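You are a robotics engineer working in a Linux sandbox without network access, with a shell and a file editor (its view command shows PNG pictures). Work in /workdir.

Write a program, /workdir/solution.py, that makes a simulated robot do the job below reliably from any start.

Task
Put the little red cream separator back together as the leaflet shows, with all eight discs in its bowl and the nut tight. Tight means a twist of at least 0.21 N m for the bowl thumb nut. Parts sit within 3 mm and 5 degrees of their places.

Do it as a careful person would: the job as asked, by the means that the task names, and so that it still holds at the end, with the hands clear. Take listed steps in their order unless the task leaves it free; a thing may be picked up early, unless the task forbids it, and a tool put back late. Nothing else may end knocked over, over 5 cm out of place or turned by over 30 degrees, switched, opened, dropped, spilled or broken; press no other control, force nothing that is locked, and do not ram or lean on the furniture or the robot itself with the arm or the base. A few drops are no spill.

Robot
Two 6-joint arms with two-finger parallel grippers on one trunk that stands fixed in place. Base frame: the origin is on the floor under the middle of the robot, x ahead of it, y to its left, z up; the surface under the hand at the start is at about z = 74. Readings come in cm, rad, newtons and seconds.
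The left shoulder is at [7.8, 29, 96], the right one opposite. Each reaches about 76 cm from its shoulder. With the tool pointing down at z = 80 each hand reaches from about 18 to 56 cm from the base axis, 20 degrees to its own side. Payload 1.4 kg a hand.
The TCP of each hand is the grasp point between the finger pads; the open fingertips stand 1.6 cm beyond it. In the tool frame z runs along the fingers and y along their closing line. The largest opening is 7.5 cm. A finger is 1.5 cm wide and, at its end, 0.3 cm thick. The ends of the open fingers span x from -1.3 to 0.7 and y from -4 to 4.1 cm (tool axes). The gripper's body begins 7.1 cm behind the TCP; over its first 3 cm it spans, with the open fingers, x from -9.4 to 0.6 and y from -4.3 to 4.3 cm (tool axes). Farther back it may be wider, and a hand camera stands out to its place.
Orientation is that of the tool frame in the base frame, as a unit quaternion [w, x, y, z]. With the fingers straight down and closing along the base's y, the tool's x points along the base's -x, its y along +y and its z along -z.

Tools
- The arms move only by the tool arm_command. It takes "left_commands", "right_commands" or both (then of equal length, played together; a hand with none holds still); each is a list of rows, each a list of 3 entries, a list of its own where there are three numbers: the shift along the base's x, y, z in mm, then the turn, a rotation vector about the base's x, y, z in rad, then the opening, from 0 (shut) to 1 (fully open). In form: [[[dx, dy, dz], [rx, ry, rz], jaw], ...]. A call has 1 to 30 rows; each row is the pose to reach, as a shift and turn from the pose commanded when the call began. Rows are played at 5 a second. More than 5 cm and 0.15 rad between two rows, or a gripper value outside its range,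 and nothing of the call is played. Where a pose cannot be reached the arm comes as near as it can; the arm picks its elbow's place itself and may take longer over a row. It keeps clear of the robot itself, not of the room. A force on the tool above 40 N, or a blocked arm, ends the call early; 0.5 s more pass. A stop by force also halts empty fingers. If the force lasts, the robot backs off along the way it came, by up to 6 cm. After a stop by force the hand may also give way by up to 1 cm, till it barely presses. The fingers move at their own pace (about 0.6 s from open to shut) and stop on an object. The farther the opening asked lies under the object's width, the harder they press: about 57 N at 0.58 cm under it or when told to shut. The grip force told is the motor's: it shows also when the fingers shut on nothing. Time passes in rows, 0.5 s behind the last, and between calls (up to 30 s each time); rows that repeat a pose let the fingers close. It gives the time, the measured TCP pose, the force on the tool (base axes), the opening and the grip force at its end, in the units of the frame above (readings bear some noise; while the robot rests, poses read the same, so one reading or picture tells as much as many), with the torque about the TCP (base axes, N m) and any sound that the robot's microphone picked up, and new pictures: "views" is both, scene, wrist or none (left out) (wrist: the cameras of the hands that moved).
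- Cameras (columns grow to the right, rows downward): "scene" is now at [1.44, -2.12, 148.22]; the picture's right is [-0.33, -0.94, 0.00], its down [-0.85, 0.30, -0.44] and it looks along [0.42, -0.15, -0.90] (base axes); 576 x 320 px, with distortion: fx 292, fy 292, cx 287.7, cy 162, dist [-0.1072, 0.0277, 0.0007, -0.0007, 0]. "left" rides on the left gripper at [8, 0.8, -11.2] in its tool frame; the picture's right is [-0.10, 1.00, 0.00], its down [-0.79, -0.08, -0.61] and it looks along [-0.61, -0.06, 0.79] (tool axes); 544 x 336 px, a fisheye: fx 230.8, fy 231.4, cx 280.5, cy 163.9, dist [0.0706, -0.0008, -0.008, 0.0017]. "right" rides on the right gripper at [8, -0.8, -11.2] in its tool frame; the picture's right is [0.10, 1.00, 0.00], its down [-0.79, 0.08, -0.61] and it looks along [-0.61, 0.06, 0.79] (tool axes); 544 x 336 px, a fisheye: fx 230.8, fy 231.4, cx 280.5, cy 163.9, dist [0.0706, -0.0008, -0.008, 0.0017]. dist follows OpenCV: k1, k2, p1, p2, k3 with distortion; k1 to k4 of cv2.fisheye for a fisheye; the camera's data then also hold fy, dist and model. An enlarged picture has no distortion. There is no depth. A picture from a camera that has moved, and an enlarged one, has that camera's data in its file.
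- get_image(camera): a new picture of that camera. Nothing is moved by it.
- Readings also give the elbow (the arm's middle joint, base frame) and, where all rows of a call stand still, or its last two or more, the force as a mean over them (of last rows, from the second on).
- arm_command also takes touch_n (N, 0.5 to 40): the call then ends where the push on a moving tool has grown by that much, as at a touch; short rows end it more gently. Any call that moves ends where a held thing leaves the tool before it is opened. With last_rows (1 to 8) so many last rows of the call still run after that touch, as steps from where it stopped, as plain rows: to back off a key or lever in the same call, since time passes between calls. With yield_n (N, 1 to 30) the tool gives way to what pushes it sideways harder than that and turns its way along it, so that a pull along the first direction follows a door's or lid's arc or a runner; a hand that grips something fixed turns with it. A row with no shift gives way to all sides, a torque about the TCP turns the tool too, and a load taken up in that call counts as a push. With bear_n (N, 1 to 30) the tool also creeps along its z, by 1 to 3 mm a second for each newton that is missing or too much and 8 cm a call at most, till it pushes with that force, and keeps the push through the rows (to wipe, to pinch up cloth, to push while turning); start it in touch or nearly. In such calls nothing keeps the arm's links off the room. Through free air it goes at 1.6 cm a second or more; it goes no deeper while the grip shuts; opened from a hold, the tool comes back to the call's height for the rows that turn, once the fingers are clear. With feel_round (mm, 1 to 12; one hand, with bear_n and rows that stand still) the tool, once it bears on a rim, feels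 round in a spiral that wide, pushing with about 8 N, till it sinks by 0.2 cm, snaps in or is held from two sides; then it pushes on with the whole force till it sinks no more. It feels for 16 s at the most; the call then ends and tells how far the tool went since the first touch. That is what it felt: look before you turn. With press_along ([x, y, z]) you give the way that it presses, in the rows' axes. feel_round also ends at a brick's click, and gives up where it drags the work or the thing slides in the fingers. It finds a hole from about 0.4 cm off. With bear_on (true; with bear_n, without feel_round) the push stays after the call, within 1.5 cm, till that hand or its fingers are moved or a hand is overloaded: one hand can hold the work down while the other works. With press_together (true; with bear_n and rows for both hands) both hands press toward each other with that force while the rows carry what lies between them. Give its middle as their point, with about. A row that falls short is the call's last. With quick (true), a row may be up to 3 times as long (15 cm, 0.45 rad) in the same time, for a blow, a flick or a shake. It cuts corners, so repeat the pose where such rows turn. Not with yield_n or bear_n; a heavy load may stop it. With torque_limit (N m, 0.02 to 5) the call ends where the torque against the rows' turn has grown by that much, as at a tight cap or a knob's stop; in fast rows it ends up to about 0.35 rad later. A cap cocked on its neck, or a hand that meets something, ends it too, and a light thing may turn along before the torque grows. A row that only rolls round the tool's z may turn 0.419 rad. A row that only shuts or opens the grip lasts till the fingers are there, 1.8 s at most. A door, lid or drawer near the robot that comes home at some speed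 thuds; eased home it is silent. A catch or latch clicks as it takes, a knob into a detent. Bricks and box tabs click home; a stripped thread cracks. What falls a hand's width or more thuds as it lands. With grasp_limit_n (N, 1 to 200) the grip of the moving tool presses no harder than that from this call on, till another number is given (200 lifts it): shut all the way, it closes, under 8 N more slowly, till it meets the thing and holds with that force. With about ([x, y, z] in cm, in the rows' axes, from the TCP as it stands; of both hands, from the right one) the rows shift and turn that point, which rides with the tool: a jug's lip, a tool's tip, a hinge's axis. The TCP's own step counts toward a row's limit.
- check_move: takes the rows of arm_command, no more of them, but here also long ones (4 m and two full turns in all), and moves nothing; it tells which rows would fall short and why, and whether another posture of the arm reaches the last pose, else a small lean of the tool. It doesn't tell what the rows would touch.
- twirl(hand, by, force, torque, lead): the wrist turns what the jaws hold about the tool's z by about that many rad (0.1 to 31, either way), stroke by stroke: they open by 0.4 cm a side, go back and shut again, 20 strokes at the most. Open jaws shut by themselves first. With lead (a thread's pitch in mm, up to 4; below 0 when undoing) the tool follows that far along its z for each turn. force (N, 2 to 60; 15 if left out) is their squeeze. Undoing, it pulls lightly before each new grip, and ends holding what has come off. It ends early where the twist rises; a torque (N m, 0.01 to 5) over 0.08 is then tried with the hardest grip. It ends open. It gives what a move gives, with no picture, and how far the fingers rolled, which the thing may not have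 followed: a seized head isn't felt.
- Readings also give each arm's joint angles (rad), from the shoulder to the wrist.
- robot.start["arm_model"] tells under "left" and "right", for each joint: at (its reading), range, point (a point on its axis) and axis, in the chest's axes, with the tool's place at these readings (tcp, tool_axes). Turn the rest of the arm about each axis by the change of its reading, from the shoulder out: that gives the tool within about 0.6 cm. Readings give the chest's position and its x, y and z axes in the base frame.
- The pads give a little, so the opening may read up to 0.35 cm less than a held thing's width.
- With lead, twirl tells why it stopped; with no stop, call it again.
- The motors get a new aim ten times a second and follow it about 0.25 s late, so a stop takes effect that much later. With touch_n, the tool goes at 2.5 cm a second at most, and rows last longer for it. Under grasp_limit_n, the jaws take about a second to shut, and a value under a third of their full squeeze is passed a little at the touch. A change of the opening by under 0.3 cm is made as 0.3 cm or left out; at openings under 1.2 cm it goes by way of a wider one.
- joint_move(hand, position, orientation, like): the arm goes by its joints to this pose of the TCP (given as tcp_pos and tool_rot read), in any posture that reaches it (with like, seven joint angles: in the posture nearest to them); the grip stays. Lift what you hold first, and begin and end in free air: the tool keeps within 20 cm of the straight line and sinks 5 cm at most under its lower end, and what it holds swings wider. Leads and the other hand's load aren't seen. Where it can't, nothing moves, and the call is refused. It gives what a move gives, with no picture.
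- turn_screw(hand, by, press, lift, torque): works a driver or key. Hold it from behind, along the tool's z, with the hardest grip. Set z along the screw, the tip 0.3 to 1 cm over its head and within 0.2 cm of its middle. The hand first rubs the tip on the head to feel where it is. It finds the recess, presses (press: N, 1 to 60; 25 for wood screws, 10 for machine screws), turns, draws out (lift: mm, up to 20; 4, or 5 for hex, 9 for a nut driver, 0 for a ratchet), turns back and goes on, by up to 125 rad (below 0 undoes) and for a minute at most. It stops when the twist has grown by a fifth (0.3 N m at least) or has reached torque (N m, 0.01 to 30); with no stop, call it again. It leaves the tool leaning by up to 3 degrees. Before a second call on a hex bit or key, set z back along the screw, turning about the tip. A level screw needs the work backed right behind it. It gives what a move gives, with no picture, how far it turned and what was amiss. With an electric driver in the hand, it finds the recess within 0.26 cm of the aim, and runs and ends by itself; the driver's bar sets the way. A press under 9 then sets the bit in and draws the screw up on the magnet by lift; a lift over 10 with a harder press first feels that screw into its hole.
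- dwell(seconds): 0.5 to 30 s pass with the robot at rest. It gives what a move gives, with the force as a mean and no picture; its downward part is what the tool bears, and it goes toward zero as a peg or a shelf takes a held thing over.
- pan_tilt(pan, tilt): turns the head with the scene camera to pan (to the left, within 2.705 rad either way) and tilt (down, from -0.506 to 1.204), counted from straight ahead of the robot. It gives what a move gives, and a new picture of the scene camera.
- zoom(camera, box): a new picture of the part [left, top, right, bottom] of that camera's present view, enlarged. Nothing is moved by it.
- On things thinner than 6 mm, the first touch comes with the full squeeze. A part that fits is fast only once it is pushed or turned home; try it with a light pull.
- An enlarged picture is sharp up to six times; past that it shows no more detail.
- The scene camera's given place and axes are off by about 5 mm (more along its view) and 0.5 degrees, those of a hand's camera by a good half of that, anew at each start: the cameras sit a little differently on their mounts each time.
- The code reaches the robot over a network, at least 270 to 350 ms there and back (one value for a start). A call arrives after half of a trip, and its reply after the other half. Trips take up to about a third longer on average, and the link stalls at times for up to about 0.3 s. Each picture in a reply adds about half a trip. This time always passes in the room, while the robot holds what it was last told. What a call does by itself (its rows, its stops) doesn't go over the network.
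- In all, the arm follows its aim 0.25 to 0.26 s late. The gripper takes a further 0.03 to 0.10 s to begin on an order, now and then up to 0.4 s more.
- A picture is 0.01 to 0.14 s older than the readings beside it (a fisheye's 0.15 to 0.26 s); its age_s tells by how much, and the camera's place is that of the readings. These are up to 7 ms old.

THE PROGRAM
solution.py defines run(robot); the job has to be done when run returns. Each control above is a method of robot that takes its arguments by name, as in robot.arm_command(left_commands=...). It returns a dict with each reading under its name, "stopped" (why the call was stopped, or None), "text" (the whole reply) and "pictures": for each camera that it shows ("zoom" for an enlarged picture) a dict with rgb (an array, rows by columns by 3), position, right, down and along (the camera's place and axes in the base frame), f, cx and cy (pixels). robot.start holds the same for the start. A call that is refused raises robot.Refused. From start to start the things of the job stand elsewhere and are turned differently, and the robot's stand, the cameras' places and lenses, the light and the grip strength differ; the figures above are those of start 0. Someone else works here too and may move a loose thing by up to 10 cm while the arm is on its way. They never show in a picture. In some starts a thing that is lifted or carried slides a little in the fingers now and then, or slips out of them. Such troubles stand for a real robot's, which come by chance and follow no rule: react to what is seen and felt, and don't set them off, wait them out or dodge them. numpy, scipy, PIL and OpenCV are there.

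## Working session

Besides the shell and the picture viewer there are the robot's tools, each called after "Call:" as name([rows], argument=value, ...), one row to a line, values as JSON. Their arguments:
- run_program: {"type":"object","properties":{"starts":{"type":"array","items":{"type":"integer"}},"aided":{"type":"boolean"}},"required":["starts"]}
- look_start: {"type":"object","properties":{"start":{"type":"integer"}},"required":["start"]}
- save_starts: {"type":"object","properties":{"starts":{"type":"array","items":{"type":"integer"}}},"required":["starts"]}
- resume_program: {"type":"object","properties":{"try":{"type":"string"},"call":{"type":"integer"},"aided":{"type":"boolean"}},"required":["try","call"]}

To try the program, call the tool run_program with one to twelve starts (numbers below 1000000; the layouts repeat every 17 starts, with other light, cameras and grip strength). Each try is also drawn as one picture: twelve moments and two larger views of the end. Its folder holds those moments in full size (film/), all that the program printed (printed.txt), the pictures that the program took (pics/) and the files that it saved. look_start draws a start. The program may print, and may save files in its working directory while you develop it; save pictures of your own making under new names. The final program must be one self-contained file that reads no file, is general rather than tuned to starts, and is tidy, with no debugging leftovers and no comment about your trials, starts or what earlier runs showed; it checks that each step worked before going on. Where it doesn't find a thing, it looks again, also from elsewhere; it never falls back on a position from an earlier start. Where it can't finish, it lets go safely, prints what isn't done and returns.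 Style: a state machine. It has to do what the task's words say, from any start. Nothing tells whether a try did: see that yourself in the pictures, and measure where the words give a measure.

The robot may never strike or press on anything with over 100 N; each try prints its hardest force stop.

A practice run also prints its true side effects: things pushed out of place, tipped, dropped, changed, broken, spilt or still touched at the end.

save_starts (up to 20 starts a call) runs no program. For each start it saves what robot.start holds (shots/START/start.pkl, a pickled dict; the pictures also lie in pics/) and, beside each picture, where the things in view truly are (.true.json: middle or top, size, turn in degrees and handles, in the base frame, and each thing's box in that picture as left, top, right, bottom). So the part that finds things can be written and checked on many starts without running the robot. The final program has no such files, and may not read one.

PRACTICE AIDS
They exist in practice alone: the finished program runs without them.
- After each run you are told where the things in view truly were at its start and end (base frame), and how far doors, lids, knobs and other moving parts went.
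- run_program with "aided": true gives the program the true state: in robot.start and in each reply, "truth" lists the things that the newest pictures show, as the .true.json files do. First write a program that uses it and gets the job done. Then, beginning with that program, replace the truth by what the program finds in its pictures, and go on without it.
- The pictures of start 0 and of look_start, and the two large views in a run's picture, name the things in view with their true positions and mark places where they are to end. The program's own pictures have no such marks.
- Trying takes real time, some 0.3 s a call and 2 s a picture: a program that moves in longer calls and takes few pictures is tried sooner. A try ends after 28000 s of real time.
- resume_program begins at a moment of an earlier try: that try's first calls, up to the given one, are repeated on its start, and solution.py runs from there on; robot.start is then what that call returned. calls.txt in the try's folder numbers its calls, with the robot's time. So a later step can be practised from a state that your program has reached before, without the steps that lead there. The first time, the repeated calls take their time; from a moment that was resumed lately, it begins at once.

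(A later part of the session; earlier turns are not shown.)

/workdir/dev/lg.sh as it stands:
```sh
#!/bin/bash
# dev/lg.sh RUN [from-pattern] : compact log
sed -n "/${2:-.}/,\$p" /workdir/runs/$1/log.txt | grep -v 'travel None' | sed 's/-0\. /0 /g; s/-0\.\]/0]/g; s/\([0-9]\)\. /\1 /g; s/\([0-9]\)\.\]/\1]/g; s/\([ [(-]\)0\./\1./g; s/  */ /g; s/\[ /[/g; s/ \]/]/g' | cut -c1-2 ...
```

```bash
cd /workdir; sed -n '/== step 8 /,$p' runs/029_start48/log.txt | cut -c1-220 | head -120
```

```text
== step 8 cone disc right cost 4.9 tilt 45 at [44.72 22.5  76.1 ]
  [264 610s] approach fit(0.61/123 [-0.01 -0.03  0.01] [ 0.2  0.  -0. ]) T[-0.22  0.01 -0.  ] t0 y-90.0
  [269 621s] descend [-0.16 -0.16 -0.11] [-0.4  0.6  0.1] F[-2. -3.  1.] g0
  [271 626s] at grip [0.04 0.02 0.11] [ 0.1 -0.4 -0.2]
  [272 629s] closed 4.82 F[ 2.  3. -0.] g14
  [273 631s] lifted 4.77 F[-5. -7. -0.] g12
  [275 637s] tower fit(0.77/130 [ 0.03 -0.02  0.02] [-0.1 -0.  -0. ]) fit(0.72/177 [ 0. -0. -0.] [-0.1  0.1  0. ]) fit(0.51/123 [ 0.01 -0.   -0.04] [-0.1 -0.  -0. ])
  [275 637s] measure fit(0.18/74 [-0.05  0.08  0.23] [-1.3  8.7 -0.4]) T[ 0.44  0.23 -0.24] t39 y-117.0
  [277 640s] tower fit(0.82/100 [ 0.   -0.02 -0.  ] [-0.  0. -0.]) fit(0.74/143 [ 0.02 -0.   -0.01] [ 0.  0. -0.]) fit(0.52/125 [-0.02 -0.01  0.01] [-0.1 -0.  -0. ])
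  [277 640s] measure fit(0.31/113 [-0.02  0.09  0.27] [ 1.7  5.1 -0.3]) T[ 0.4   0.27 -0.27] t39 y-117.0
  [277 640s] setback is not held fit for its seat
-> put_back
== step 8 cone disc right cost 6.8 tilt 40 at [44.72 22.49 76.1 ]
  [286 664s] approach fit(0.29/132 [0.38 0.25 0.65] [-1.5 17.3 -0. ]) T[0.18 0.41 0.5 ] t55 y-84.0
  [286 664s] setback is not where it was
-> look_around
  [289 676s] around False T[0.18 0.41 0.5 ] t55 y-84.0
-> look_elsewhere
  [290 676s] elsewhere cone disc T[0.18 0.41 0.5 ] t55 y-84.0
  [291 676s] elsewhere cone disc T[0.18 0.41 0.5 ] t55 y-84.0
  [292 676s] elsewhere cone disc T[0.18 0.41 0.5 ] t55 y-84.0
  [293 676s] elsewhere cone disc T[0.18 0.41 0.5 ] t55 y-84.0
  [294 676s] elsewhere cone disc T[0.18 0.41 0.5 ] t55 y-84.0
  [295 676s] elsewhere cone disc T[0.18 0.41 0.5 ] t55 y-84.0
  [296 676s] elsewhere cone disc T[0.18 0.41 0.5 ] t55 y-84.0
  [297 676s] elsewhere cone disc T[0.18 0.41 0.5 ] t55 y-84.0
-> look_closely
  [303 703s] closely cone disc T[0.18 0.41 0.5 ] t55 y-84.0
  [305 710s] closely cone disc T[0.18 0.41 0.5 ] t55 y-84.0
  [308 722s] closely cone disc T[0.18 0.41 0.5 ] t55 y-84.0
  [310 728s] closely cone disc T[0.18 0.41 0.5 ] t55 y-84.0
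== step 8 cone disc right cost 3.1 tilt 35 at [37.21 22.5  76.1 ]
  [313 742s] approach fit(0.61/132 [ 0.04 -0.01 -0.  ] [ 0.2  0.1 -0. ]) T[-0.23  0.    0.  ] t0 y-90.0
  [316 748s] descend [0.07 0.06 0.08] [0.  0.1 0.1] F[ 1.  4. -0.] g0
  [316 748s] at grip [0.07 0.06 0.08] [0.  0.1 0.1]
  [317 751s] closed 4.51 F[-1. -3.  1.] g10
  [318 753s] lifted 4.51 F[-0.  1.  0.] g11
  [320 760s] tower fit(0.75/200 [ 0.02 -0.01 -0.02] [-0.1  0.2  0. ]) fit(0.72/176 [ 0.02  0.01 -0.02] [ 0. -0.  0.]) fit(0.61/113 [-0.02 -0.01  0.01] [-0.   0.1 -0. ])
  [320 760s] measure fit(0.64/107 [0.08 0.02 0.03] [-0.2  0.   0. ]) T[-0.15  0.1  -0.06] t1 y-92.0
  [320 760s] room [1.82 1.86] [1.16 1.1 ]
  [322 763s] tower fit(0.69/244 [-0.01 -0.01  0.02] [-0.1  0.  -0. ]) fit(0.74/135 [-0.01 -0.    0.  ] [0. 0. 0.]) fit(0.55/123 [-0.01 -0.01 -0.  ] [-0.   0.1  0. ])
  [322 763s] measure fit(0.69/107 [ 0.06  0.02 -0.02] [ 0.1 -0.1  0. ]) T[-0.26  0.1  -0.07] t0 y-92.0
  [322 763s] room [1.84 1.87] [1.16 1.1 ]
  [325 771s] aim 0.19 0.38 [-0.11  0.06  0.08] [ 0.1 -0.1  0. ]
  [326 773s] descend 2.92 [ 0.02 -0.03  3.02] [-0.2  0.1 -0. ] F[ 2. -0.  0.] g10
  [329 777s] tower fit(0.70/233 [-0.03  0.03  0.  ] [-0.1  0.1  0. ]) fit(0.70/174 [ 0.01  0.01 -0.01] [-0. -0.  0.]) fit(0.53/57 [-0.03 -0.01  0.01] [-0.1  0.   0. ])
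  [329 777s] verify 0.57 0.00 [-0.04  0.01  0.08] [-0.2 -0.1 -0. ] T[-0.16  0.11 -0.03] t0 y-93.0 z[86.6, 87.8]
-> look_elsewhere
  [331 784s] elsewhere cone disc T[-0.16  0.11 -0.03] t0 y-93.0
  [332 784s] elsewhere cone disc T[-0.16  0.11 -0.03] t0 y-93.0
  [333 784s] elsewhere cone disc T[-0.16  0.11 -0.03] t0 y-93.0
  [334 784s] elsewhere cone disc T[-0.16  0.11 -0.03] t0 y-93.0
  [335 784s] elsewhere cone disc T[-0.16  0.11 -0.03] t0 y-93.0
  [336 784s] elsewhere cone disc T[-0.16  0.11 -0.03] t0 y-93.0
  [337 784s] elsewhere cone disc T[-0.16  0.11 -0.03] t0 y-93.0
  [338 784s] elsewhere cone disc T[-0.16  0.11 -0.03] t0 y-93.0
-> look_closely
  [348 814s] closely cone disc T[-0.16  0.11 -0.03] t0 y-93.0
  [350 821s] closely cone disc T[-0.16  0.11 -0.03] t0 y-93.0
  [353 833s] closely cone disc T[-0.16  0.11 -0.03] t0 y-93.0
  [355 840s] closely cone disc T[-0.16  0.11 -0.03] t0 y-93.0
FAILURE the cone disc is not found
END separator stand [51.0, -15.0, 79.4] t0 y-90.0; bowl base [51.0, -15.0, 86.2] t0 y80.0; bowl ring [51.0, -15.0, 83.9] t0 y-65.0; cone disc [44.9, 22.9, 77.2] t55 y-84.0; dividing disc [52.2, 6.5, 77.2] t0 y-90.0; bowl
END separator stand [51.0, -15.0, 79.4] t0 y-90.0; bowl base [51.0, -15.0, 86.2] t0 y80.0; bowl ring [51.0, -15.0, 83.9] t0 y-65.0; cone disc [44.9, 22.9, 77.2] t55 y-84.0; dividing disc [52.2, 6.5, 77.2] t0 y-90.0; bowl
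END separator stand [51.0, -15.0, 79.4] t0 y-90.0; bowl base [51.0, -15.0, 86.2] t0 y80.0; bowl ring [51.0, -15.0, 83.9] t0 y-65.0; cone disc [44.9, 22.9, 77.2] t55 y-84.0; dividing disc [52.2, 6.5, 77.2] t0 y-90.0; bowl
END separator stand [51.0, -15.0, 79.4] t0 y-90.0; bowl base [51.0, -15.0, 86.2] t0 y80.0; bowl ring [51.0, -15.0, 83.9] t0 y-65.0; cone disc [44.9, 22.9, 77.2] t55 y-84.0; dividing disc [52.2, 6.5, 77.2] t0 y-90.0; bowl
END separator stand [51.0, -15.0, 79.4] t0 y-90.0; bowl base [51.0, -15.0, 86.2] t0 y80.0; bowl ring [51.0, -15.0, 83.9] t0 y-65.0; cone disc [44.9, 22.9, 77.2] t55 y-84.0; dividing disc [52.2, 6.5, 77.2] t0 y-90.0; bowl
END separator stand [51.0, -15.0, 79.4] t0 y-90.0; bowl base [51.0, -15.0, 86.2] t0 y80.0; bowl ring [51.0, -15.0, 83.9] t0 y-65.0; cone disc [44.9, 22.9, 77.2] t55 y-84.0; dividing disc [52.2, 6.5, 77.2] t0 y-90.0; bowl
FAILURE the cone disc is not found
```

```bash
cd /workdir; sed -i 's/cut -c1-230/cut -c1-190/' dev/lg.sh; dev/lg.sh 029_start37 '== step 6 ' | grep -v -E " tower | room " | head -75
```

```text
== step 6 cone disc right cost .0 tilt 10 at [33.04 12.11 76.1]
 [118 312s] approach fit(.66/127 [0 -.02 -.02] [0 0 0]) T[.06 -.2 0] t0 y-89.0
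 [121 318s] descend [-.07 .02 -.12] [-.1 -.1 .1] F[2 2 0] g0
 [121 318s] at grip [-.07 .02 -.12] [-.1 -.1 .1]
 [122 320s] closed 4.67 F[-2 -2 -1] g12
 [123 322s] lifted 4.51 F[-1 -2 -2] g11
 [124] SOUND heard: thud
 [124] STOP stopped in row 8 (right hand): the held thing left the tool; the commanded pose is now the measured one
-> recover
 [124 327s] setback keeps slipping out of the fingers
-> look_around
 [128 338s] around True T[-7.5 .98 -19.37] t0 y-89.0
== step 6 cone disc right cost .0 tilt 10 at [25.51 12.03 76.1]
 [131 350s] approach fit(.68/127 [.01 -.01 -.03] [0 0 0]) T[.09 -.23 0] t0 y-89.0
 [133 355s] descend [0 -.08 -.04] [.1 -.1 -.1] F[0 0 0] g0
 [133 355s] at grip [0 -.08 -.04] [.1 -.1 -.1]
 [134 357s] closed 4.53 F[1 0 1] g10
 [135 359s] lifted 4.51 F[-2 -3 -1] g9
 [137 366s] measure fit(.57/125 [.13 .05 .1] [-.4 1.7 0]) T[.24 -.04 -.15] t2 y-135.0
 [139 369s] measure fit(.56/125 [0 0 0] [0 0 0]) T[.28 0 -.12] t1 y-135.0
 [140 373s] aim .16 .60 [0 .05 -.06] [.1 .1 0]
 [141 375s] descend 3.70 [0 -.04 3.79] [-.1 -.1 0] F[0 0 1] g10
 [144 379s] verify .81 .00 [0 .02 .11] [.1 -.2 0] T[.27 -.01 -.13] t0 y-137.0 z[85.8, 87.0]
== step 7 cone disc right cost .9 tilt 10 at [33.31 16.08 75.03]
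 [147 390s] approach fit(.38/111 [-.04 -.11 .8] [8.5 18.9 0]) T[-.05 -.2 .14] t162 y113.0
 [147 390s] setback is not where it was
-> look_around
 [150 400s] around True T[-.04 -.2 .14] t162 y113.0
== step 7 cone disc right cost 4.4 tilt 5 at [33.59 16.11 74.7]
 [153 413s] approach fit(.29/107 [.01 .06 -.16] [6.3 -2.2 0]) T[-.25 -.27 .51] t162 y113.0
 [153 413s] setback is not where it was
-> look_around
 [156 424s] around False T[-.25 -.27 .51] t162 y113.0
-> look_elsewhere
 [157 424s] elsewhere cone disc T[-.25 -.27 .51] t162 y113.0
 [158 424s] elsewhere cone disc T[-.25 -.27 .51] t162 y113.0
 [159 424s] elsewhere cone disc T[-.25 -.27 .51] t162 y113.0
 [160 424s] elsewhere cone disc T[-.25 -.27 .51] t162 y113.0
 [161 424s] elsewhere cone disc T[-.25 -.27 .51] t162 y113.0
 [162 424s] elsewhere cone disc T[-.25 -.27 .51] t162 y113.0
 [163 424s] elsewhere cone disc T[-.25 -.27 .51] t162 y113.0
 [164 424s] elsewhere cone disc T[-.25 -.27 .51] t162 y113.0
-> look_closely
 [167 450s] calibrate left True 1
 [169 456s] calibrate left True 2
 [171 461s] closely cone disc T[-.24 -.26 .51] t162 y113.0
 [173 468s] closely cone disc T[-.24 -.26 .51] t162 y113.0
 [176 480s] closely cone disc T[-.24 -.26 .51] t162 y113.0
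 [178 487s] closely cone disc T[-.24 -.26 .51] t162 y113.0
== step 7 cone disc right cost .8 tilt 25 at [32.94 20.12 76.1]
 [181 500s] approach fit(.48/127 [.01 .04 0] [0 0 0]) T[.06 -.13 0] t0 y-89.0
 [183 505s] descend [-.04 -.15 -.12] [-.3 .2 0] F[-5 -8 1] g0
 [185 509s] at grip [-.14 -.05 -.19] [.1 .1 .1]
 [186 511s] closed 4.62 F[-1 -2 0] g12
 [187 514s] lifted 4.60 F[-2 -2 -3] g12
 [189 521s] measure fit(.60/115 [.06 .04 .07] [.8 -.2 0]) T[.33 .02 -.07] t2 y-131.0
 [191 524s] measure fit(.66/116 [0 .01 0] [.1 .1 0]) T[.33 .01 -.11] t1 y-131.0
 [194 532s] aim .15 .62 [.04 .08 .08] [.4 -.3 0]
 [195 534s] descend 3.31 [0 .02 3.35] [-.2 .1 0] F[0 0 0] g14
 [198 539s] verify .74 .00 [-.02 0 .08] [-.1 .1 0] T[.29 .03 -.09] t0 y-131.0 z[86.2, 87.4]
== step 8 cone disc right cost .3 tilt 20 at [25.42 20.05 76.1]
 [201 549s] approach fit(.64/127 [.02 -.05 -.03] [0 -.1 0]) T[.08 -.23 0] t0 y-89.0
 [203 553s] descend [.03 .04 .01] [.1 -.1 0] F[1 1 0] g0
 [203 553s] at grip [.03 .04 .01] [.1 -.1 0]
 [204 556s] closed 4.50 F[0 -4 0] g15
 [205 558s] lifted 4.50 F[-2 -5 -2] g14
 [207 565s] measure fit(.62/116 [.07 .03 .11] [.5 .7 0]) T[.26 .05 -.04] t2 y-136.0
 [209 568s] measure fit(.59/116 [-.02 0 .01] [.5 .4 0]) T[.22 .03 -.07] t1 y-136.0
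 [212 576s] aim .13 1.13 [-.09 -.06 -.12] [.1 .5 0]
 [213 578s] descend 2.92 [0 -.04 2.82] [-.2 .1 0] F[0 -1 1] g15
 [216 582s] verify .71 .00 [-.01 -.03 .07] [0 .3 0] T[.28 -.04 -.07] t0 y-143.0 z[86.6, 87.8]
-> look_elsewhere
 [218 589s] elsewhere cone disc T[.28 -.04 -.07] t0 y-143.0
== step 9 cone disc right cost 1.9 tilt 20 at [33.14 16.25 74.91]
 [221 604s] approach fit(.44/131 [-.33 -.18 .88] [3 2.4 0]) T[.07 -.22 -.84] t180 y116.0
```

```bash
cd /workdir; dev/lg.sh 029_start45 '== step 12 ' | grep -v -E " tower | room |closed" | awk '/twist/{c++; if(c%1==0)print; next}1' | cut -c1-150 | head -150
```

```text
== step 12 thumb nut left cost 3.1 tilt 25 at [50.56 35.24 74.9]
 [254 645s] approach fit(.77/85 [-.09 -.05 0] [-.1 0 0]) base[50.1 -.6 86.2] t0 y-92.0 hood[50.1 -.6 87.1] t0 y43.0
 [256 649s] descend [.02 -.01 .03] [.2 -.1 -.1] F[6 1 -1] g0
 [256 649s] at grip [.02 -.01 .03] [.2 -.1 -.1]
 [258 652s] lifted 3.02 F[4 0 -4] g25
 [260 658s] measure fit(.57/54 [-.01 0 0] [-.3 -.3 0])
 [262 660s] measure fit(.57/54 [.01 -.01 -.01] [0 0 0])
 [265 672s] aim .35 .57 [-.02 .09 .07] [.1 -.1 0]
 [266 674s] descend -.20 [0 .04 -.03] [-.1 -.3 0] F[3 -2 2] g25
 [269 679s] verify .66 .00 [-.03 .02 .02] [-.3 -.3 0] base[50.1 -.7 86.2] t0 y-92.0 hood[50 -.6 87.1] t0 y42.0
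-> brace
 [269 679s] brace left 88.00
 [273 692s] calibrate right True 1
 [275 697s] calibrate right True 2
 [278 711s] hover fit(.83/115 [-.02 -.03 .06] [-.3 .2 0]) fit(.75/157 [-.07 -.03 -.03] [-.1 -.1 -.1]) base[50.1 -.7 86.2] t0 y-92.0 hood[50 -.6 87.1] 
 [289 724s] hover fit(.87/60 [.01 0 0] [0 .1 0]) fit(.79/100 [-.02 -.04 0] [0 -.1 0]) base[50.1 -.7 86.2] t0 y-92.0 hood[50 -.6 87.1] t0 y42.0
 [291 728s] at grip [.06 -.04 .04] [.1 -.1 -.1]
 [293 732s] descend [.11 -.14 0] [-1.2 -1.4 -.2] F[-3 2 4] g30
 [293 732s] stroke right 8 25.00
-> reach_nut
 [296 743s] verify .66 .00 [.03 -.06 0] [.9 -.1 0] base[50.1 -.7 86.2] t0 y-92.0 hood[50.2 -.7 87.2] t2 y43.0
 [296 743s] turns .00 .00
-> screw
 [300 758s] twist 2.88 .05 .05 .05 [-.16 -.1 -.13] [.4 -.1 .3] F[-4 -4 0] g23
 [305 771s] twist 2.99 .02 .07 .05 [-.05 -.04 -.01] [-.1 .1 .7] F[-4 -3 0] g25
 [312 792s] twist 2.81 -.06 -.01 .04 [-.05 -.19 .01] [.5 -.4 .4] F[-4 -1 1] g25
 [317 807s] twist 3.02 -.07 -.08 .08 [.12 -.12 -.3] [.2 0 .8] F[-7 -5 0] g25
 [322 820s] twist 2.84 -.08 .01 .09 [-.08 -.18 -.26] [.2 .2 .9] F[-3 -2 -1] g24
 [327 834s] twist 3.02 -.05 .00 .06 [-.07 -.1 -.29] [.2 .2 .9] F[2 1 3] g25
 [332 846s] twist 2.84 -.07 .01 .07 [-.02 -.26 -.26] [.6 0 1.1] F[-4 -3 0] g25
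 [337 861s] twist 3.02 -.06 .02 .06 [-.1 -.04 -.14] [.1 -.3 1] F[-4 -4 -1] g23
 [342 874s] twist 2.81 -.03 .13 .09 [-.24 -.13 -.33] [.5 1 1.1] F[0 0 0] g24
 [347 887s] twist 3.02 .02 .09 .06 [.02 .02 -.06] [0 .1 1] F[2 1 4] g24
 [352] STOP stopped in row 12 (right hand): the torque grew by the amount asked; the commanded pose is now the measured one
 [352 900s] twist 2.84 -.06 .11 -.08 [-.19 -.35 -.28] [-.1 1 17.5] F[4 2 2] g25
-> reach_nut
 [356 908s] verify .66 .00 [.01 -.12 -.23] [.6 .3 0] base[50.2 -.6 86.2] t0 y-102.0 hood[50.3 -.7 87.2] t2 y43.0
 [356 908s] turns 2.08 .23
-> tighten
 [360 920s] twist 2.88 .04 .10 .10 [0 0 0] [.6 -.2 .4] F[9 4 2] g52
 [361 923s] twist 2.84 .07 .03 .07 [-.01 -.04 -.07] [.5 -.1 .5] F[-1 -1 1] g52
 [362 926s] twist 2.84 .04 -.06 .05 [.01 -.02 -.05] [.2 -.4 .4] F[-2 -3 0] g52
 [363 928s] twist 2.81 .07 -.05 .07 [-.03 -.02 -.05] [.2 0 .2] F[-5 -4 0] g52
 [368 941s] twist 2.99 -.10 .15 .04 [-.08 -.1 -.13] [.2 0 .3] F[4 2 3] g51
 [369 944s] twist 2.99 -.06 .05 .03 [-.05 -.13 -.15] [0 .3 .7] F[-1 0 0] g52
 [370 947s] twist 2.99 .03 -.03 .10 [-.08 -.1 -.16] [.1 .3 .7] F[-10 -8 0] g52
 [371 950s] twist 2.99 .05 .03 .06 [-.09 -.05 -.12] [0 .4 .6] F[-3 -3 0] g52
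 [376] STOP stopped in row 12 (right hand): the torque grew by the amount asked; the commanded pose is now the measured one
 [376 963s] twist 2.84 .15 .13 .12 [.12 -.07 -.24] [1.1 -.4 3.7] F[-1 -1 -2] g51
 [383 982s] twist 2.99 .00 .26 .09 [-.13 -.15 -.1] [.3 0 .3] F[7 4 2] g52
 [384 985s] twist 2.99 .03 .06 .09 [-.15 -.13 -.14] [.5 .2 .4] F[-4 -3 0] g52
 [385 988s] twist 2.99 .01 .03 .04 [-.13 -.11 -.13] [.7 0 .5] F[-4 -4 0] g52
 [386 990s] twist 2.99 .09 .02 .07 [-.08 -.08 -.12] [.5 .1 .4] F[-3 -4 0] g52
-> reach_nut
 [390 1000s] verify .68 .00 [.03 -.07 -.35] [.7 -.4 0] base[50.2 -.7 86.2] t0 y-119.0 hood[50.2 -.7 87.2] t2 y43.0
 [390 1000s] turns 2.72 .35
-> tighten
 [394 1014s] twist 2.81 -.14 .13 .07 [.01 -.17 -.1] [.4 -.3 .2] F[9 5 4] g52
 [395 1017s] twist 2.81 -.09 .04 .05 [-.03 -.16 -.16] [.3 .1 .4] F[2 1 2] g52
 [396 1020s] twist 2.81 .03 -.01 .07 [-.1 -.11 -.14] [.2 -.2 .2] F[-4 -4 -1] g52
 [397 1023s] twist 2.81 -.01 .08 .03 [-.08 -.13 -.1] [.4 -.1 .2] F[4 3 1] g52
 [402 1034s] twist 2.99 -.05 .14 .07 [-.03 -.03 0] [.2 .4 .4] F[3 1 3] g52
 [403 1038s] twist 2.99 .05 .08 .08 [-.04 -.03 -.01] [.2 .4 .5] F[-1 -1 1] g52
 [404 1041s] twist 2.99 .04 .04 .06 [0 -.07 0] [.4 .3 .8] F[-4 -3 -1] g52
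 [405 1043s] twist 2.99 .03 .07 .05 [-.03 -.07 -.02] [.5 .4 .7] F[-4 -2 1] g52
 [411] STOP stopped in row 11 (right hand): the torque grew by the amount asked; the commanded pose is now the measured one
 [411 1060s] twist 2.84 .11 .20 .15 [.06 -.15 -.2] [.7 -.3 4.7] F[-1 -2 0] g52
 [418 1076s] twist 2.99 -.10 .13 .07 [-.1 -.09 .02] [.4 -.2 .3] F[4 2 3] g52
 [419 1080s] twist 2.99 .00 .03 .05 [-.17 -.08 -.01] [.1 -.2 .6] F[-4 -2 0] g52
 [420 1083s] twist 2.99 .04 .11 .09 [-.17 0 .05] [.1 -.4 .4] F[6 2 3] g52
 [421 1085s] twist 2.99 .03 -.06 .08 [-.13 -.06 -.01] [0 -.1 .4] F[-8 -9 0] g52
-> reach_nut
 [425 1094s] verify .61 .00 [.02 -.07 -.41] [.8 -.1 0] base[50.2 -.7 86.2] t0 y-150.0 hood[50.2 -.7 87.2] t2 y43.0
 [425 1094s] turns 3.36 .41
-> tighten
 [429 1106s] twist 2.81 -.10 .03 .08 [0 -.1 .05] [.6 -.4 1] F[-1 0 1] g52
 [430 1110s] twist 2.81 -.06 .06 .04 [.03 -.22 .11] [.7 -.4 .5] F[4 3 1] g52
 [431 1113s] twist 2.81 -.01 .10 .07 [-.04 -.17 .09] [.4 -.6 .6] F[0 -1 0] g52
 [432 1115s] twist 2.81 -.01 .05 .09 [-.05 -.2 .09] [.5 -.6 .5] F[-2 -2 0] g52
 [439 1134s] twist 2.99 -.03 .04 .05 [-.04 -.07 -.01] [.4 -.1 .3] F[-1 0 0] g52
 [440 1137s] twist 2.99 -.05 .20 .07 [-.06 -.05 0] [.4 -.2 .4] F[8 5 5] g53
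 [441 1140s] twist 2.99 .01 .01 .08 [-.06 -.06 .02] [.5 -.3 .1] F[5 2 0] g52
 [442 1143s] twist 2.99 .01 .07 .11 [-.06 -.06 -.02] [.4 -.2 0] F[-3 -4 0] g52
 [449 1161s] twist 2.81 -.08 .07 .05 [0 -.1 .02] [.7 -.2 .4] F[3 0 2] g52
 [450 1164s] twist 2.81 .02 -.03 .13 [-.04 -.11 -.03] [.7 -.1 .4] F[-8 -6 0] g52
 [451 1168s] twist 2.81 -.04 .03 .11 [-.02 -.15 .07] [.9 -.2 .2] F[6 3 2] g52
 [452 1170s] twist 2.81 .00 .02 .09 [-.01 -.19 -.02] [.6 -.3 .3] F[-7 -6 0] g52
-> reach_nut
 [456 1178s] verify .61 .00 [.02 -.04 -.51] [.7 -.3 0] base[50.2 -.7 86.2] t0 y175.0 hood[50.2 -.8 87.2] t2 y43.0
 [456 1178s] turns 3.94 .51
-> screw
 [461 1198s] twist 2.99 .00 -.04 .05 [.04 -.09 -.02] [.1 -.7 .2] F[-3 -3 0] g24
 [466] STOP stopped in row 9 (right hand): the torque grew by the amount asked; the commanded pose is now the measured one
 [466 1210s] twist 2.81 .07 -.09 -.11 [.57 -.22 -.16] [-.3 -.7 39.6] F[-1 -1 0] g24
-> reach_nut
 [470 1217s] verify .60 .00 [0 -.06 -.54] [.6 -.5 0] base[50.2 -.7 86.2] t0 y164.0 hood[50.2 -.7 87.2] t1 y43.0
 [470 1217s] turns 4.22 .54
-> tighten
 [474 1230s] twist 2.95 .05 .17 .14 [-.14 -.04 -.1] [.3 -.2 .3] F[4 1 4] g52
 [475 1233s] twist 2.95 -.01 .10 .03 [-.14 -.09 -.12] [.5 -.4 .2] F[3 1 2] g52
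 [476 1236s] twist 2.95 -.01 .09 .06 [-.14 -.08 -.09] [.3 -.6 .5] F[1 1 2] g52
 [477 1238s] twist 2.95 .02 -.06 .10 [-.11 -.08 -.13] [.3 -.5 .4] F[-6 -5 0] g52
 [484 1257s] twist 2.92 .01 .09 .06 [-.02 -.02 -.01] [.4 -.4 .3] F[1 0 2] g52
 [485 1260s] twist 2.92 .00 .03 .07 [-.01 -.1 -.03] [.5 -.4 .4] F[3 1 1] g52
 [486 1264s] twist 2.92 .02 -.04 .11 [.01 -.13 -.09] [.6 -.3 .3] F[-9 -7 0] g52
 [487 1266s] twist 2.92 .06 -.01 .08 [-.01 -.1 -.03] [.5 -.5 .6] F[-5 -6 0] g52
 [492 1278s] twist 2.92 -.13 .00 .06 [.18 .01 .14] [.5 -.3 .7] F[4 2 4] g52
 [493 1281s] twist 2.92 -.04 .08 .05 [.17 -.03 .14] [.4 -.4 .9] F[1 0 3] g52
 [494 1284s] twist 2.92 -.12 .06 .08 [.19 -.16 .09] [.4 -.5 .9] F[-1 -1 2] g52
 [495 1286s] twist 2.92 -.06 .00 .07 [.13 -.14 .08] [.2 -.7 .9] F[-3 -3 1] g52
-> reach_nut
 [501 1297s] verify .55 .00 [.01 -.06 -.58] [.7 -.3 0] base[50.2 -.6 86.2] t0 y116.0 hood[50.2 -.7 87.2] t1 y43.0
 [501 1297s] turns 4.81 .58
-> screw
 [504 1309s] twist 2.95 .10 -.04 .08 [-.05 -.05 -.1] [.6 0 .5] F[-9 -8 1] g24
 [509 1323s] twist 2.88 -.10 .15 .11 [.1 -.05 .03] [.5 -.3 .6] F[8 5 5] g23
 [514 1336s] twist 2.99 .06 -.08 .12 [.06 -.03 .03] [.5 0 .6] F[-8 -7 1] g24
 [520 1354s] twist 2.81 -.06 .12 .06 [-.08 -.12 -.14] [.4 -.3 1] F[2 2 2] g23
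 [525 1367s] twist 2.99 .06 .03 .05 [-.03 -.1 -.34] [.3 .2 .6] F[-3 -2 0] g24
 [530 1380s] twist 2.81 .06 .05 .06 [-.35 -.12 -.28] [.3 .7 1] F[5 3 1] g23
 [535 1393s] twist 2.99 .06 -.01 .08 [-.04 -.07 -.06] [.4 .2 .7] F[-3 -3 2] g24
 [541 1412s] twist 2.81 -.03 -.08 .08 [.01 -.17 -.1] [.7 -.3 .5] F[-4 -3 1] g25
 [546 1424s] twist 2.99 -.03 -.06 .11 [.03 -.16 .06] [.5 -.2 1.1] F[-2 0 2] g24
 [553] STOP stopped in row 13 (right hand): the torque grew by the amount asked; the commanded pose is now the measured one
 [553 1446s] twist 2.81 -.01 .06 -.10 [-.12 -.16 .02] [.3 -.1 5.1] F[4 3 1] g25
END separator stand [50.2, -.6, 79.4] t0 y-90.0; bowl base [50.2, -.7, 86.2] t0 y45.0; bowl ring [50.1, -.7, 83.9] t0 y110.0; bowl hood [50.2, -.7, 87
END separator stand [50.2, -.6, 79.4] t0 y-90.0; bowl base [50.2, -.7, 86.2] t0 y45.0; bowl ring [50.1, -.7, 83.9] t0 y110.0; bowl hood [50.2, -.7, 87
END separator stand [50.2, -.6, 79.4] t0 y-90.0; bowl base [50.2, -.7, 86.2] t0 y45.0; bowl ring [50.1, -.7, 83.9] t0 y110.0; bowl hood [50.2, -.7, 87
TIMECAP
```

```bash
cd /workdir; for s in 34 35 36 38 42 43 47 50; do echo "=== $s"; dev/lg.sh 029_start$s '== step 12 ' | sed '/== step 13/,$d' | grep -E "stroke|turns|STOP|twist|-> tighten" | awk '/twist/{ if(t) print; next} /-> tighten/{t=1} {print}' | sed 's/stopped in //; s/; the commanded.*//; s/ hand)://' | cut -c1-110 | tail -22; done
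```

```text
=== 34
 [252 664s] stroke right 19 15.00
 [255 673s] turns .00 .07
 [278 759s] turns 2.00 .37
 [302 848s] turns 4.00 .72
 [320] STOP row 23 (right the torque grew by the amount asked
 [324 933s] turns 5.92 .88
-> tighten
 [327 943s] twist 2.77 -.01 -.02 .09 [-.11 -.15 .06] [.5 -.9 .5] F[-6 -2 0] g57
 [328 947s] twist 2.75 -.05 -.01 .36 [0 -.15 .08] [.4 -.7 1.9] F[3 1 3] g57
 [329 951s] twist 2.75 -.14 .19 .49 [-.03 -.15 .09] [.3 -1.1 2.8] F[6 2 5] g57
 [334] STOP row 10 (right the torque grew by the amount asked
 [334 963s] twist 2.76 .01 -.02 -.06 [-.09 .1 .08] [.6 -.2 6.6] F[0 0 0] g57
=== 35
 [274 715s] stroke left 9 25.00
 [276 722s] turns .00 .02
 [326 861s] turns 2.00 .30
 [379 1013s] turns 4.00 .59
 [430 1163s] turns 6.00 .83
 [433] STOP row 15 (left the torque grew by the amount asked
 [437 1185s] turns 6.19 .70
-> tighten
 [441] STOP row 4 (left the torque grew by the amount asked
 [441 1197s] twist 2.98 -.03 -.06 -.11 [-.05 -.14 -.05] [-.2 -.9 17.3] F[-3 3 0] g55
 [446] STOP row 3 (left the torque grew by the amount asked
 [446 1204s] twist 2.98 -.01 -.05 -.01 [-.03 -.15 -.05] [-.2 -.2 20] F[-5 4 -3] g55
=== 36
 [316 830s] stroke right 19 15.00
 [319 839s] turns .00 .00
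 [341 930s] turns 2.00 .22
 [363 1020s] turns 4.00 .49
 [381] STOP row 26 (right the torque grew by the amount asked
 [385 1114s] turns 5.94 .75
-> tighten
 [388 1123s] twist 2.96 .01 .02 .35 [.03 .07 -.27] [.4 -.2 2.2] F[4 1 0] g55
 [389 1127s] twist 2.96 .01 .06 .42 [.12 0 -.33] [.6 -.1 2.8] F[3 1 2] g55
 [390 1130s] twist 2.96 .02 .08 .55 [.21 -.11 -.33] [.6 -.3 3.5] F[2 0 0] g55
 [395] STOP row 4 (right the torque grew by the amount asked
 [395 1140s] twist 2.85 .01 -.08 .09 [.12 -.06 .03] [.1 -.1 20.9] F[-1 0 0] g55
=== 38
 [289 722s] stroke right 16 15.00
 [291 729s] turns .00 -.04
 [320 832s] turns 2.08 .17
 [348 928s] turns 4.17 .48
 [372] STOP row 25 (right the held thing left the tool
 [377 1030s] turns 5.83 .73
-> tighten
 [380] STOP row 3 (right the torque grew by the amount asked
 [380 1037s] twist 2.95 .00 .01 -.03 [.14 .02 -.06] [0 -.3 19.5] F[-1 0 -1] g56
 [386] STOP row 4 (right the torque grew by the amount asked
 [386 1046s] twist 2.95 .09 -.14 -.06 [.08 -.02 -.01] [-.3 -.2 19.6] F[-10 -3 -3] g56
=== 42
 [260 678s] stroke right 19 15.00
 [263 687s] turns .00 .02
 [286 778s] turns 2.00 .26
 [310 876s] turns 4.00 .50
 [330] STOP row 27 (right the torque grew by the amount asked
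 [334 967s] turns 5.97 .77
-> tighten
 [338 979s] twist 2.84 .02 .01 .31 [.09 -.03 .09] [.2 -.2 1.8] F[2 0 5] g54
 [339 983s] twist 2.84 .07 .11 .42 [.2 -.09 .05] [.3 -.7 2.5] F[2 0 4] g54
 [340 986s] twist 2.84 .03 .06 .53 [.23 -.14 .06] [-.2 -.9 3.3] F[3 0 4] g54
 [347] STOP row 7 (right the torque grew by the amount asked
 [347 1001s] twist 2.76 .00 -.01 -.03 [.07 .05 -.04] [.2 -.5 12.7] F[-2 -1 0] g54
=== 43
 [320 846s] twist 2.98 .04 .09 .10 [.08 -.07 -.11] [.2 -.1 .3] F[1 -1 4] g60
 [321 849s] twist 2.98 .05 .10 .07 [.12 -.12 -.13] [.1 -.1 .2] F[5 1 5] g60
 [322 852s] twist 2.98 .06 .04 .05 [.09 -.12 -.14] [.1 -.4 .3] F[0 -1 4] g60
 [323 856s] twist 2.98 .05 -.03 .06 [.1 -.11 -.14] [0 -.4 .3] F[-2 -2 3] g60
 [324 859s] twist 2.98 .03 -.02 .08 [.08 -.15 -.14] [0 -.3 .6] F[-2 -2 2] g60
 [325 862s] twist 2.98 -.03 -.04 .05 [.05 -.18 -.15] [0 -.4 .4] F[-1 -2 2] g60
 [329 874s] turns 2.56 .28
 [333 891s] twist 3.02 -.01 .00 .07 [-.03 -.17 -.28] [.2 -.4 .2] F[0 0 1] g22
 [338 912s] twist 3.02 -.02 .04 .04 [.06 -.39 -.1] [.6 -.6 .5] F[-2 0 2] g22
 [343 933s] twist 3.00 -.02 -.04 .03 [.12 -.28 -.1] [.2 -.1 .1] F[-2 0 2] g23
 [348 954s] twist 3.00 .00 .02 .02 [0 -.24 -.22] [.3 -.5 .1] F[-1 -1 2] g22
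 [352 965s] turns 4.56 .53
 [356 982s] twist 2.99 .09 .02 .03 [-.02 -.2 -.37] [.6 -.2 .3] F[-2 -2 2] g22
 [361 1003s] twist 2.96 .07 -.04 .06 [.01 -.29 -.17] [.3 -.1 -.1] F[-3 -1 0] g22
 [366 1024s] twist 2.79 .12 .02 .11 [.08 -.38 -.13] [0 .1 .7] F[3 -1 4] g21
 [371] STOP row 25 (right the held thing left the tool
 [375 1057s] turns 6.06 .72
-> tighten
 [379] STOP row 4 (right the torque grew by the amount asked
 [379 1066s] twist 2.96 .03 -.04 -.13 [-.02 -.01 .04] [-.2 .3 19.3] F[1 1 0] g60
 [385] STOP row 4 (right the torque grew by the amount asked
 [385 1076s] twist 2.96 .03 -.04 -.10 [-.14 .01 .17] [-.3 0 19] F[-4 0 1] g60
=== 47
 [251 633s] stroke right 16 15.00
 [253 640s] turns .00 .17
 [280 730s] turns 2.08 .46
 [309 829s] turns 4.17 .72
 [332] STOP row 22 (right the torque grew by the amount asked
 [336 923s] turns 6.22 .99
-> tighten
 [340 938s] twist 2.76 .00 .04 .35 [.04 -.21 .09] [.3 -.5 1.9] F[-2 -2 0] g54
 [341 941s] twist 2.76 -.02 .11 .41 [.08 -.16 .11] [.2 -.6 2.2] F[3 0 3] g54
 [342 945s] twist 2.76 -.05 .06 .26 [.03 -.23 .07] [-.1 -.8 1.6] F[1 0 3] g54
 [343 948s] twist 2.76 -.06 .12 .60 [.1 -.28 .06] [-.1 -.6 3.5] F[1 -1 1] g54
 [350] STOP row 4 (right the torque grew by the amount asked
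 [350 964s] twist 2.96 .02 -.10 -.08 [-.07 -.21 -.06] [-.3 .4 19.1] F[-3 -1 0] g54
=== 50
 [305 833s] stroke right 11 25.00
 [309 842s] turns .00 .01
 [357 984s] turns 2.22 .28
 [410 1151s] turns 4.44 .58
 [447] STOP row 6 (right the torque grew by the amount asked
 [453 1277s] turns 6.14 .82
-> tighten
 [458 1296s] twist 2.77 -.09 .06 .17 [.04 -.14 -.18] [.7 -.6 1.3] F[-8 -3 0] g56
 [459 1300s] twist 2.75 .02 .02 .37 [.07 -.01 -.1] [.4 -.7 2.4] F[3 1 2] g55
 [460 1304s] twist 2.75 .05 -.02 .45 [.09 -.07 -.14] [.3 -.9 2.8] F[-2 -2 0] g55
 [461 1307s] twist 2.77 .05 .04 .58 [.05 -.11 -.15] [-.1 -.9 3.4] F[-2 -2 0] g55
 [468] STOP row 3 (right the torque grew by the amount asked
 [468 1325s] twist 2.95 .07 -.09 .03 [.08 -.13 -.07] [.2 -.2 19.6] F[-5 -2 -1] g55
```

```bash
cd /workdir; dev/lg.sh 029_start50 '^  \[468' | grep -v -E " tower | room " | cut -c1-170 | head -70
```

```text
 [468 1325s] twist 2.95 .07 -.09 .03 [.08 -.13 -.07] [.2 -.2 19.6] F[-5 -2 -1] g55
== step 13 skim milk spout right cost 4.9 tilt 25 at [37.46 -20.52 74.9]
 [480 1362s] approach fit(.74/535 [-.16 .01 -.05] [-.3 .2 -.6]) T[1.04 -2.58 0] t0 y-90.0
 [483 1368s] descend [.07 .14 -.02] [.1 -.1 .3] F[0 -1 1] g0
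 [484 1371s] at grip [.03 .11 .1] [0 .2 -.1]
 [485 1373s] closed .55 F[0 -1 -1] g33
 [486 1375s] lifted .55 F[0 0 -1] g33
 [487] STOP stopped in row 6 (right hand): the held thing left the tool; the commanded pose is now the measured one
-> recover
 [487 1380s] setback keeps slipping out of the fingers
-> look_around
 [492 1392s] around True T[.27 -.71 -12.24] t37 y-79.0
== step 13 skim milk spout right cost 6.8 tilt 20 at [41.4 -17.4 76.94]
 [495 1407s] approach fit(.72/539 [-.32 .2 .6] [.2 -.1 -.2]) T[1.49 -2.38 -.64] t37 y-79.0
 [497 1412s] descend [-.19 .03 -.02] [0 .4 .2] F[-1 -1 1] g0
 [499 1417s] at grip [-.02 .09 0] [.2 -.1 0]
 [500 1419s] closed .53 F[0 1 1] g33
 [501 1421s] lifted .53 F[1 0 -3] g33
 [504 1430s] measure fit(.68/445 [-.04 -.02 -.25] [1.2 -.2 -1.3]) T[-.49 3.3 -.07] t2 y119.0
 [506 1436s] measure fit(.68/361 [-.02 0 -.01] [0 .1 -.1]) T[-.59 3.23 -.04] t1 y120.0
 [507 1439s] aim .16 .72 [-.05 -.07 -.15] [-.2 .1 -.2]
 [508 1441s] descend -.50 [.01 .01 .06] [.1 -.3 .4] F[4 2 4] g32
 [511 1447s] verify .79 .00 [-.01 0 .04] [.1 .2 .3] T[-.6 3.17 -.04] t0 y121.0 z[83.2, 88.4]
== step 14 cream spout right cost .6 tilt 20 at [49.5 -20.61 74.9]
 [513 1454s] approach fit(.74/539 [.24 .03 -.16] [0 .1 -.7]) T[1.15 -2.48 .01] t0 y-91.0
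 [515 1458s] descend [.04 .04 .01] [0 -.2 .3] F[1 0 1] g0
 [515 1458s] at grip [.04 .04 .01] [0 -.2 .3]
 [516 1460s] closed .53 F[-3 0 2] g34
 [517 1462s] lifted .53 F[6 0 -3] g34
 [519 1467s] measure fit(.68/437 [.01 -.03 -.05] [1.5 .2 -.8]) T[-.66 -2.06 -.16] t2 y-122.0
 [521 1471s] measure fit(.71/437 [0 -.01 0] [0 0 0]) T[-.58 -2.12 -.05] t1 y-121.0
 [521 1471s] aim .06 .42 [-.06 .01 -.1] [-.3 -.1 .3]
 [522 1474s] descend -.50 [-.02 0 .03] [.2 -.3 -.1] F[6 3 4] g34
 [525 1479s] verify .77 .00 [0 -.07 -.06] [0 -.2 0] T[-.6 -2.16 .01] t0 y-120.0 z[87.7, 91.9]
== step 15 float chamber right cost .6 tilt 20 at [35.1 -43.39 74.9]
 [527 1487s] approach fit(.70/444 [0 .04 .05] [0 .2 0]) T[1.1 .56 -.06] t0 y-25.0
 [529 1492s] descend [-.05 -.11 -.04] [.2 -.1 -.1] F[0 0 2] g0
 [529 1492s] at grip [-.05 -.11 -.04] [.2 -.1 -.1]
 [530 1494s] closed .59 F[0 0 1] g32
 [531 1496s] lifted .59 F[0 0 -2] g32
 [533 1502s] measure fit(.62/371 [-.1 -.07 -.05] [1 -1.5 -.2]) T[1.01 .56 -.07] t1 y45.0
 [535 1506s] measure fit(.62/371 [0 0 0] [0 -.1 0]) T[.99 .54 -.01] t0 y45.0
 [538 1521s] aim .09 .79 [.09 -.03 .17] [0 -.1 0]
 [539 1524s] descend -.50 [.01 .03 .04] [.4 -.6 0] F[5 3 4] g30
 [542 1529s] verify .65 .00 [.02 .08 .04] [0 -.1 0] T[.99 .57 -.12] t0 y45.0 z[91.2, 95.5]
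== step 16 float right cost .5 tilt 30 at [60.03 -18.68 74.9]
 [545 1540s] approach fit(.60/146 [-.12 .16 -.1] [0 .5 0])
 [547 1544s] descend [-.08 -.02 -.04] [0 .1 -.1] F[1 1 0] g0
 [547 1544s] at grip [-.08 -.02 -.04] [0 .1 -.1]
 [548 1546s] closed 1.30 F[-1 0 0] g12
 [549 1548s] lifted 1.30 F[0 0 -2] g12
 [551 1554s] measure fit(.60/119 [-.05 -.03 -.61] [.1 .1 0])
 [553 1558s] measure fit(.60/119 [-.01 0 0] [.4 -.7 0])
 [556 1568s] aim .23 .68 [.06 .01 .14] [.1 0 0]
 [557 1570s] descend .30 [-.02 .06 .35] [0 -.1 0] F[2 1 1] g10
 [558 1572s] descend -.50 [.21 .15 -.03] [.3 -.6 0] F[3 2 2] g10
 [561 1576s] verify .65 .00 [.09 .07 .08] [-.5 1.2 0]
== step 17 tank right cost .0 tilt 35 at [53.66 -51.34 75.51]
 [563 1584s] approach fit(.77/350 [.3 -.65 -.57] [-.3 0 -.2])
 [567 1594s] descend [-.16 -.25 -.08] [.1 .1 -.1] F[-2 1 2] g0
 [568 1596s] at grip [.1 -.01 .01] [0 -.1 0]
 [569 1598s] closed .11 F[0 0 2] g55
 [570 1600s] lifted .11 F[-1 0 -2] g55 L[.76 -.38 1.36] [-1 -1.9 -.2]
 [572 1607s] measure fit(.67/280 [-.25 -.31 -.98] [.9 -3.3 2.4])
 [574 1611s] measure fit(.64/280 [.01 -.01 .01] [-.1 .1 .1])
 [576 1615s] measure fit(.65/280 [.01 -.01 .02] [0 -.1 .1])
 [579 1628s] aim .23 .41 [.11 .02 .03] [.1 .1 0]
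 [580 1632s] descend -.50 [0 .04 .73] [.7 -1.7 0] F[7 3 6] g55
 [580 1632s] setback does not go onto its seat
 [582 1636s] measure fit(.67/280 [0 -.01 .01] [-.1 0 .1])
```

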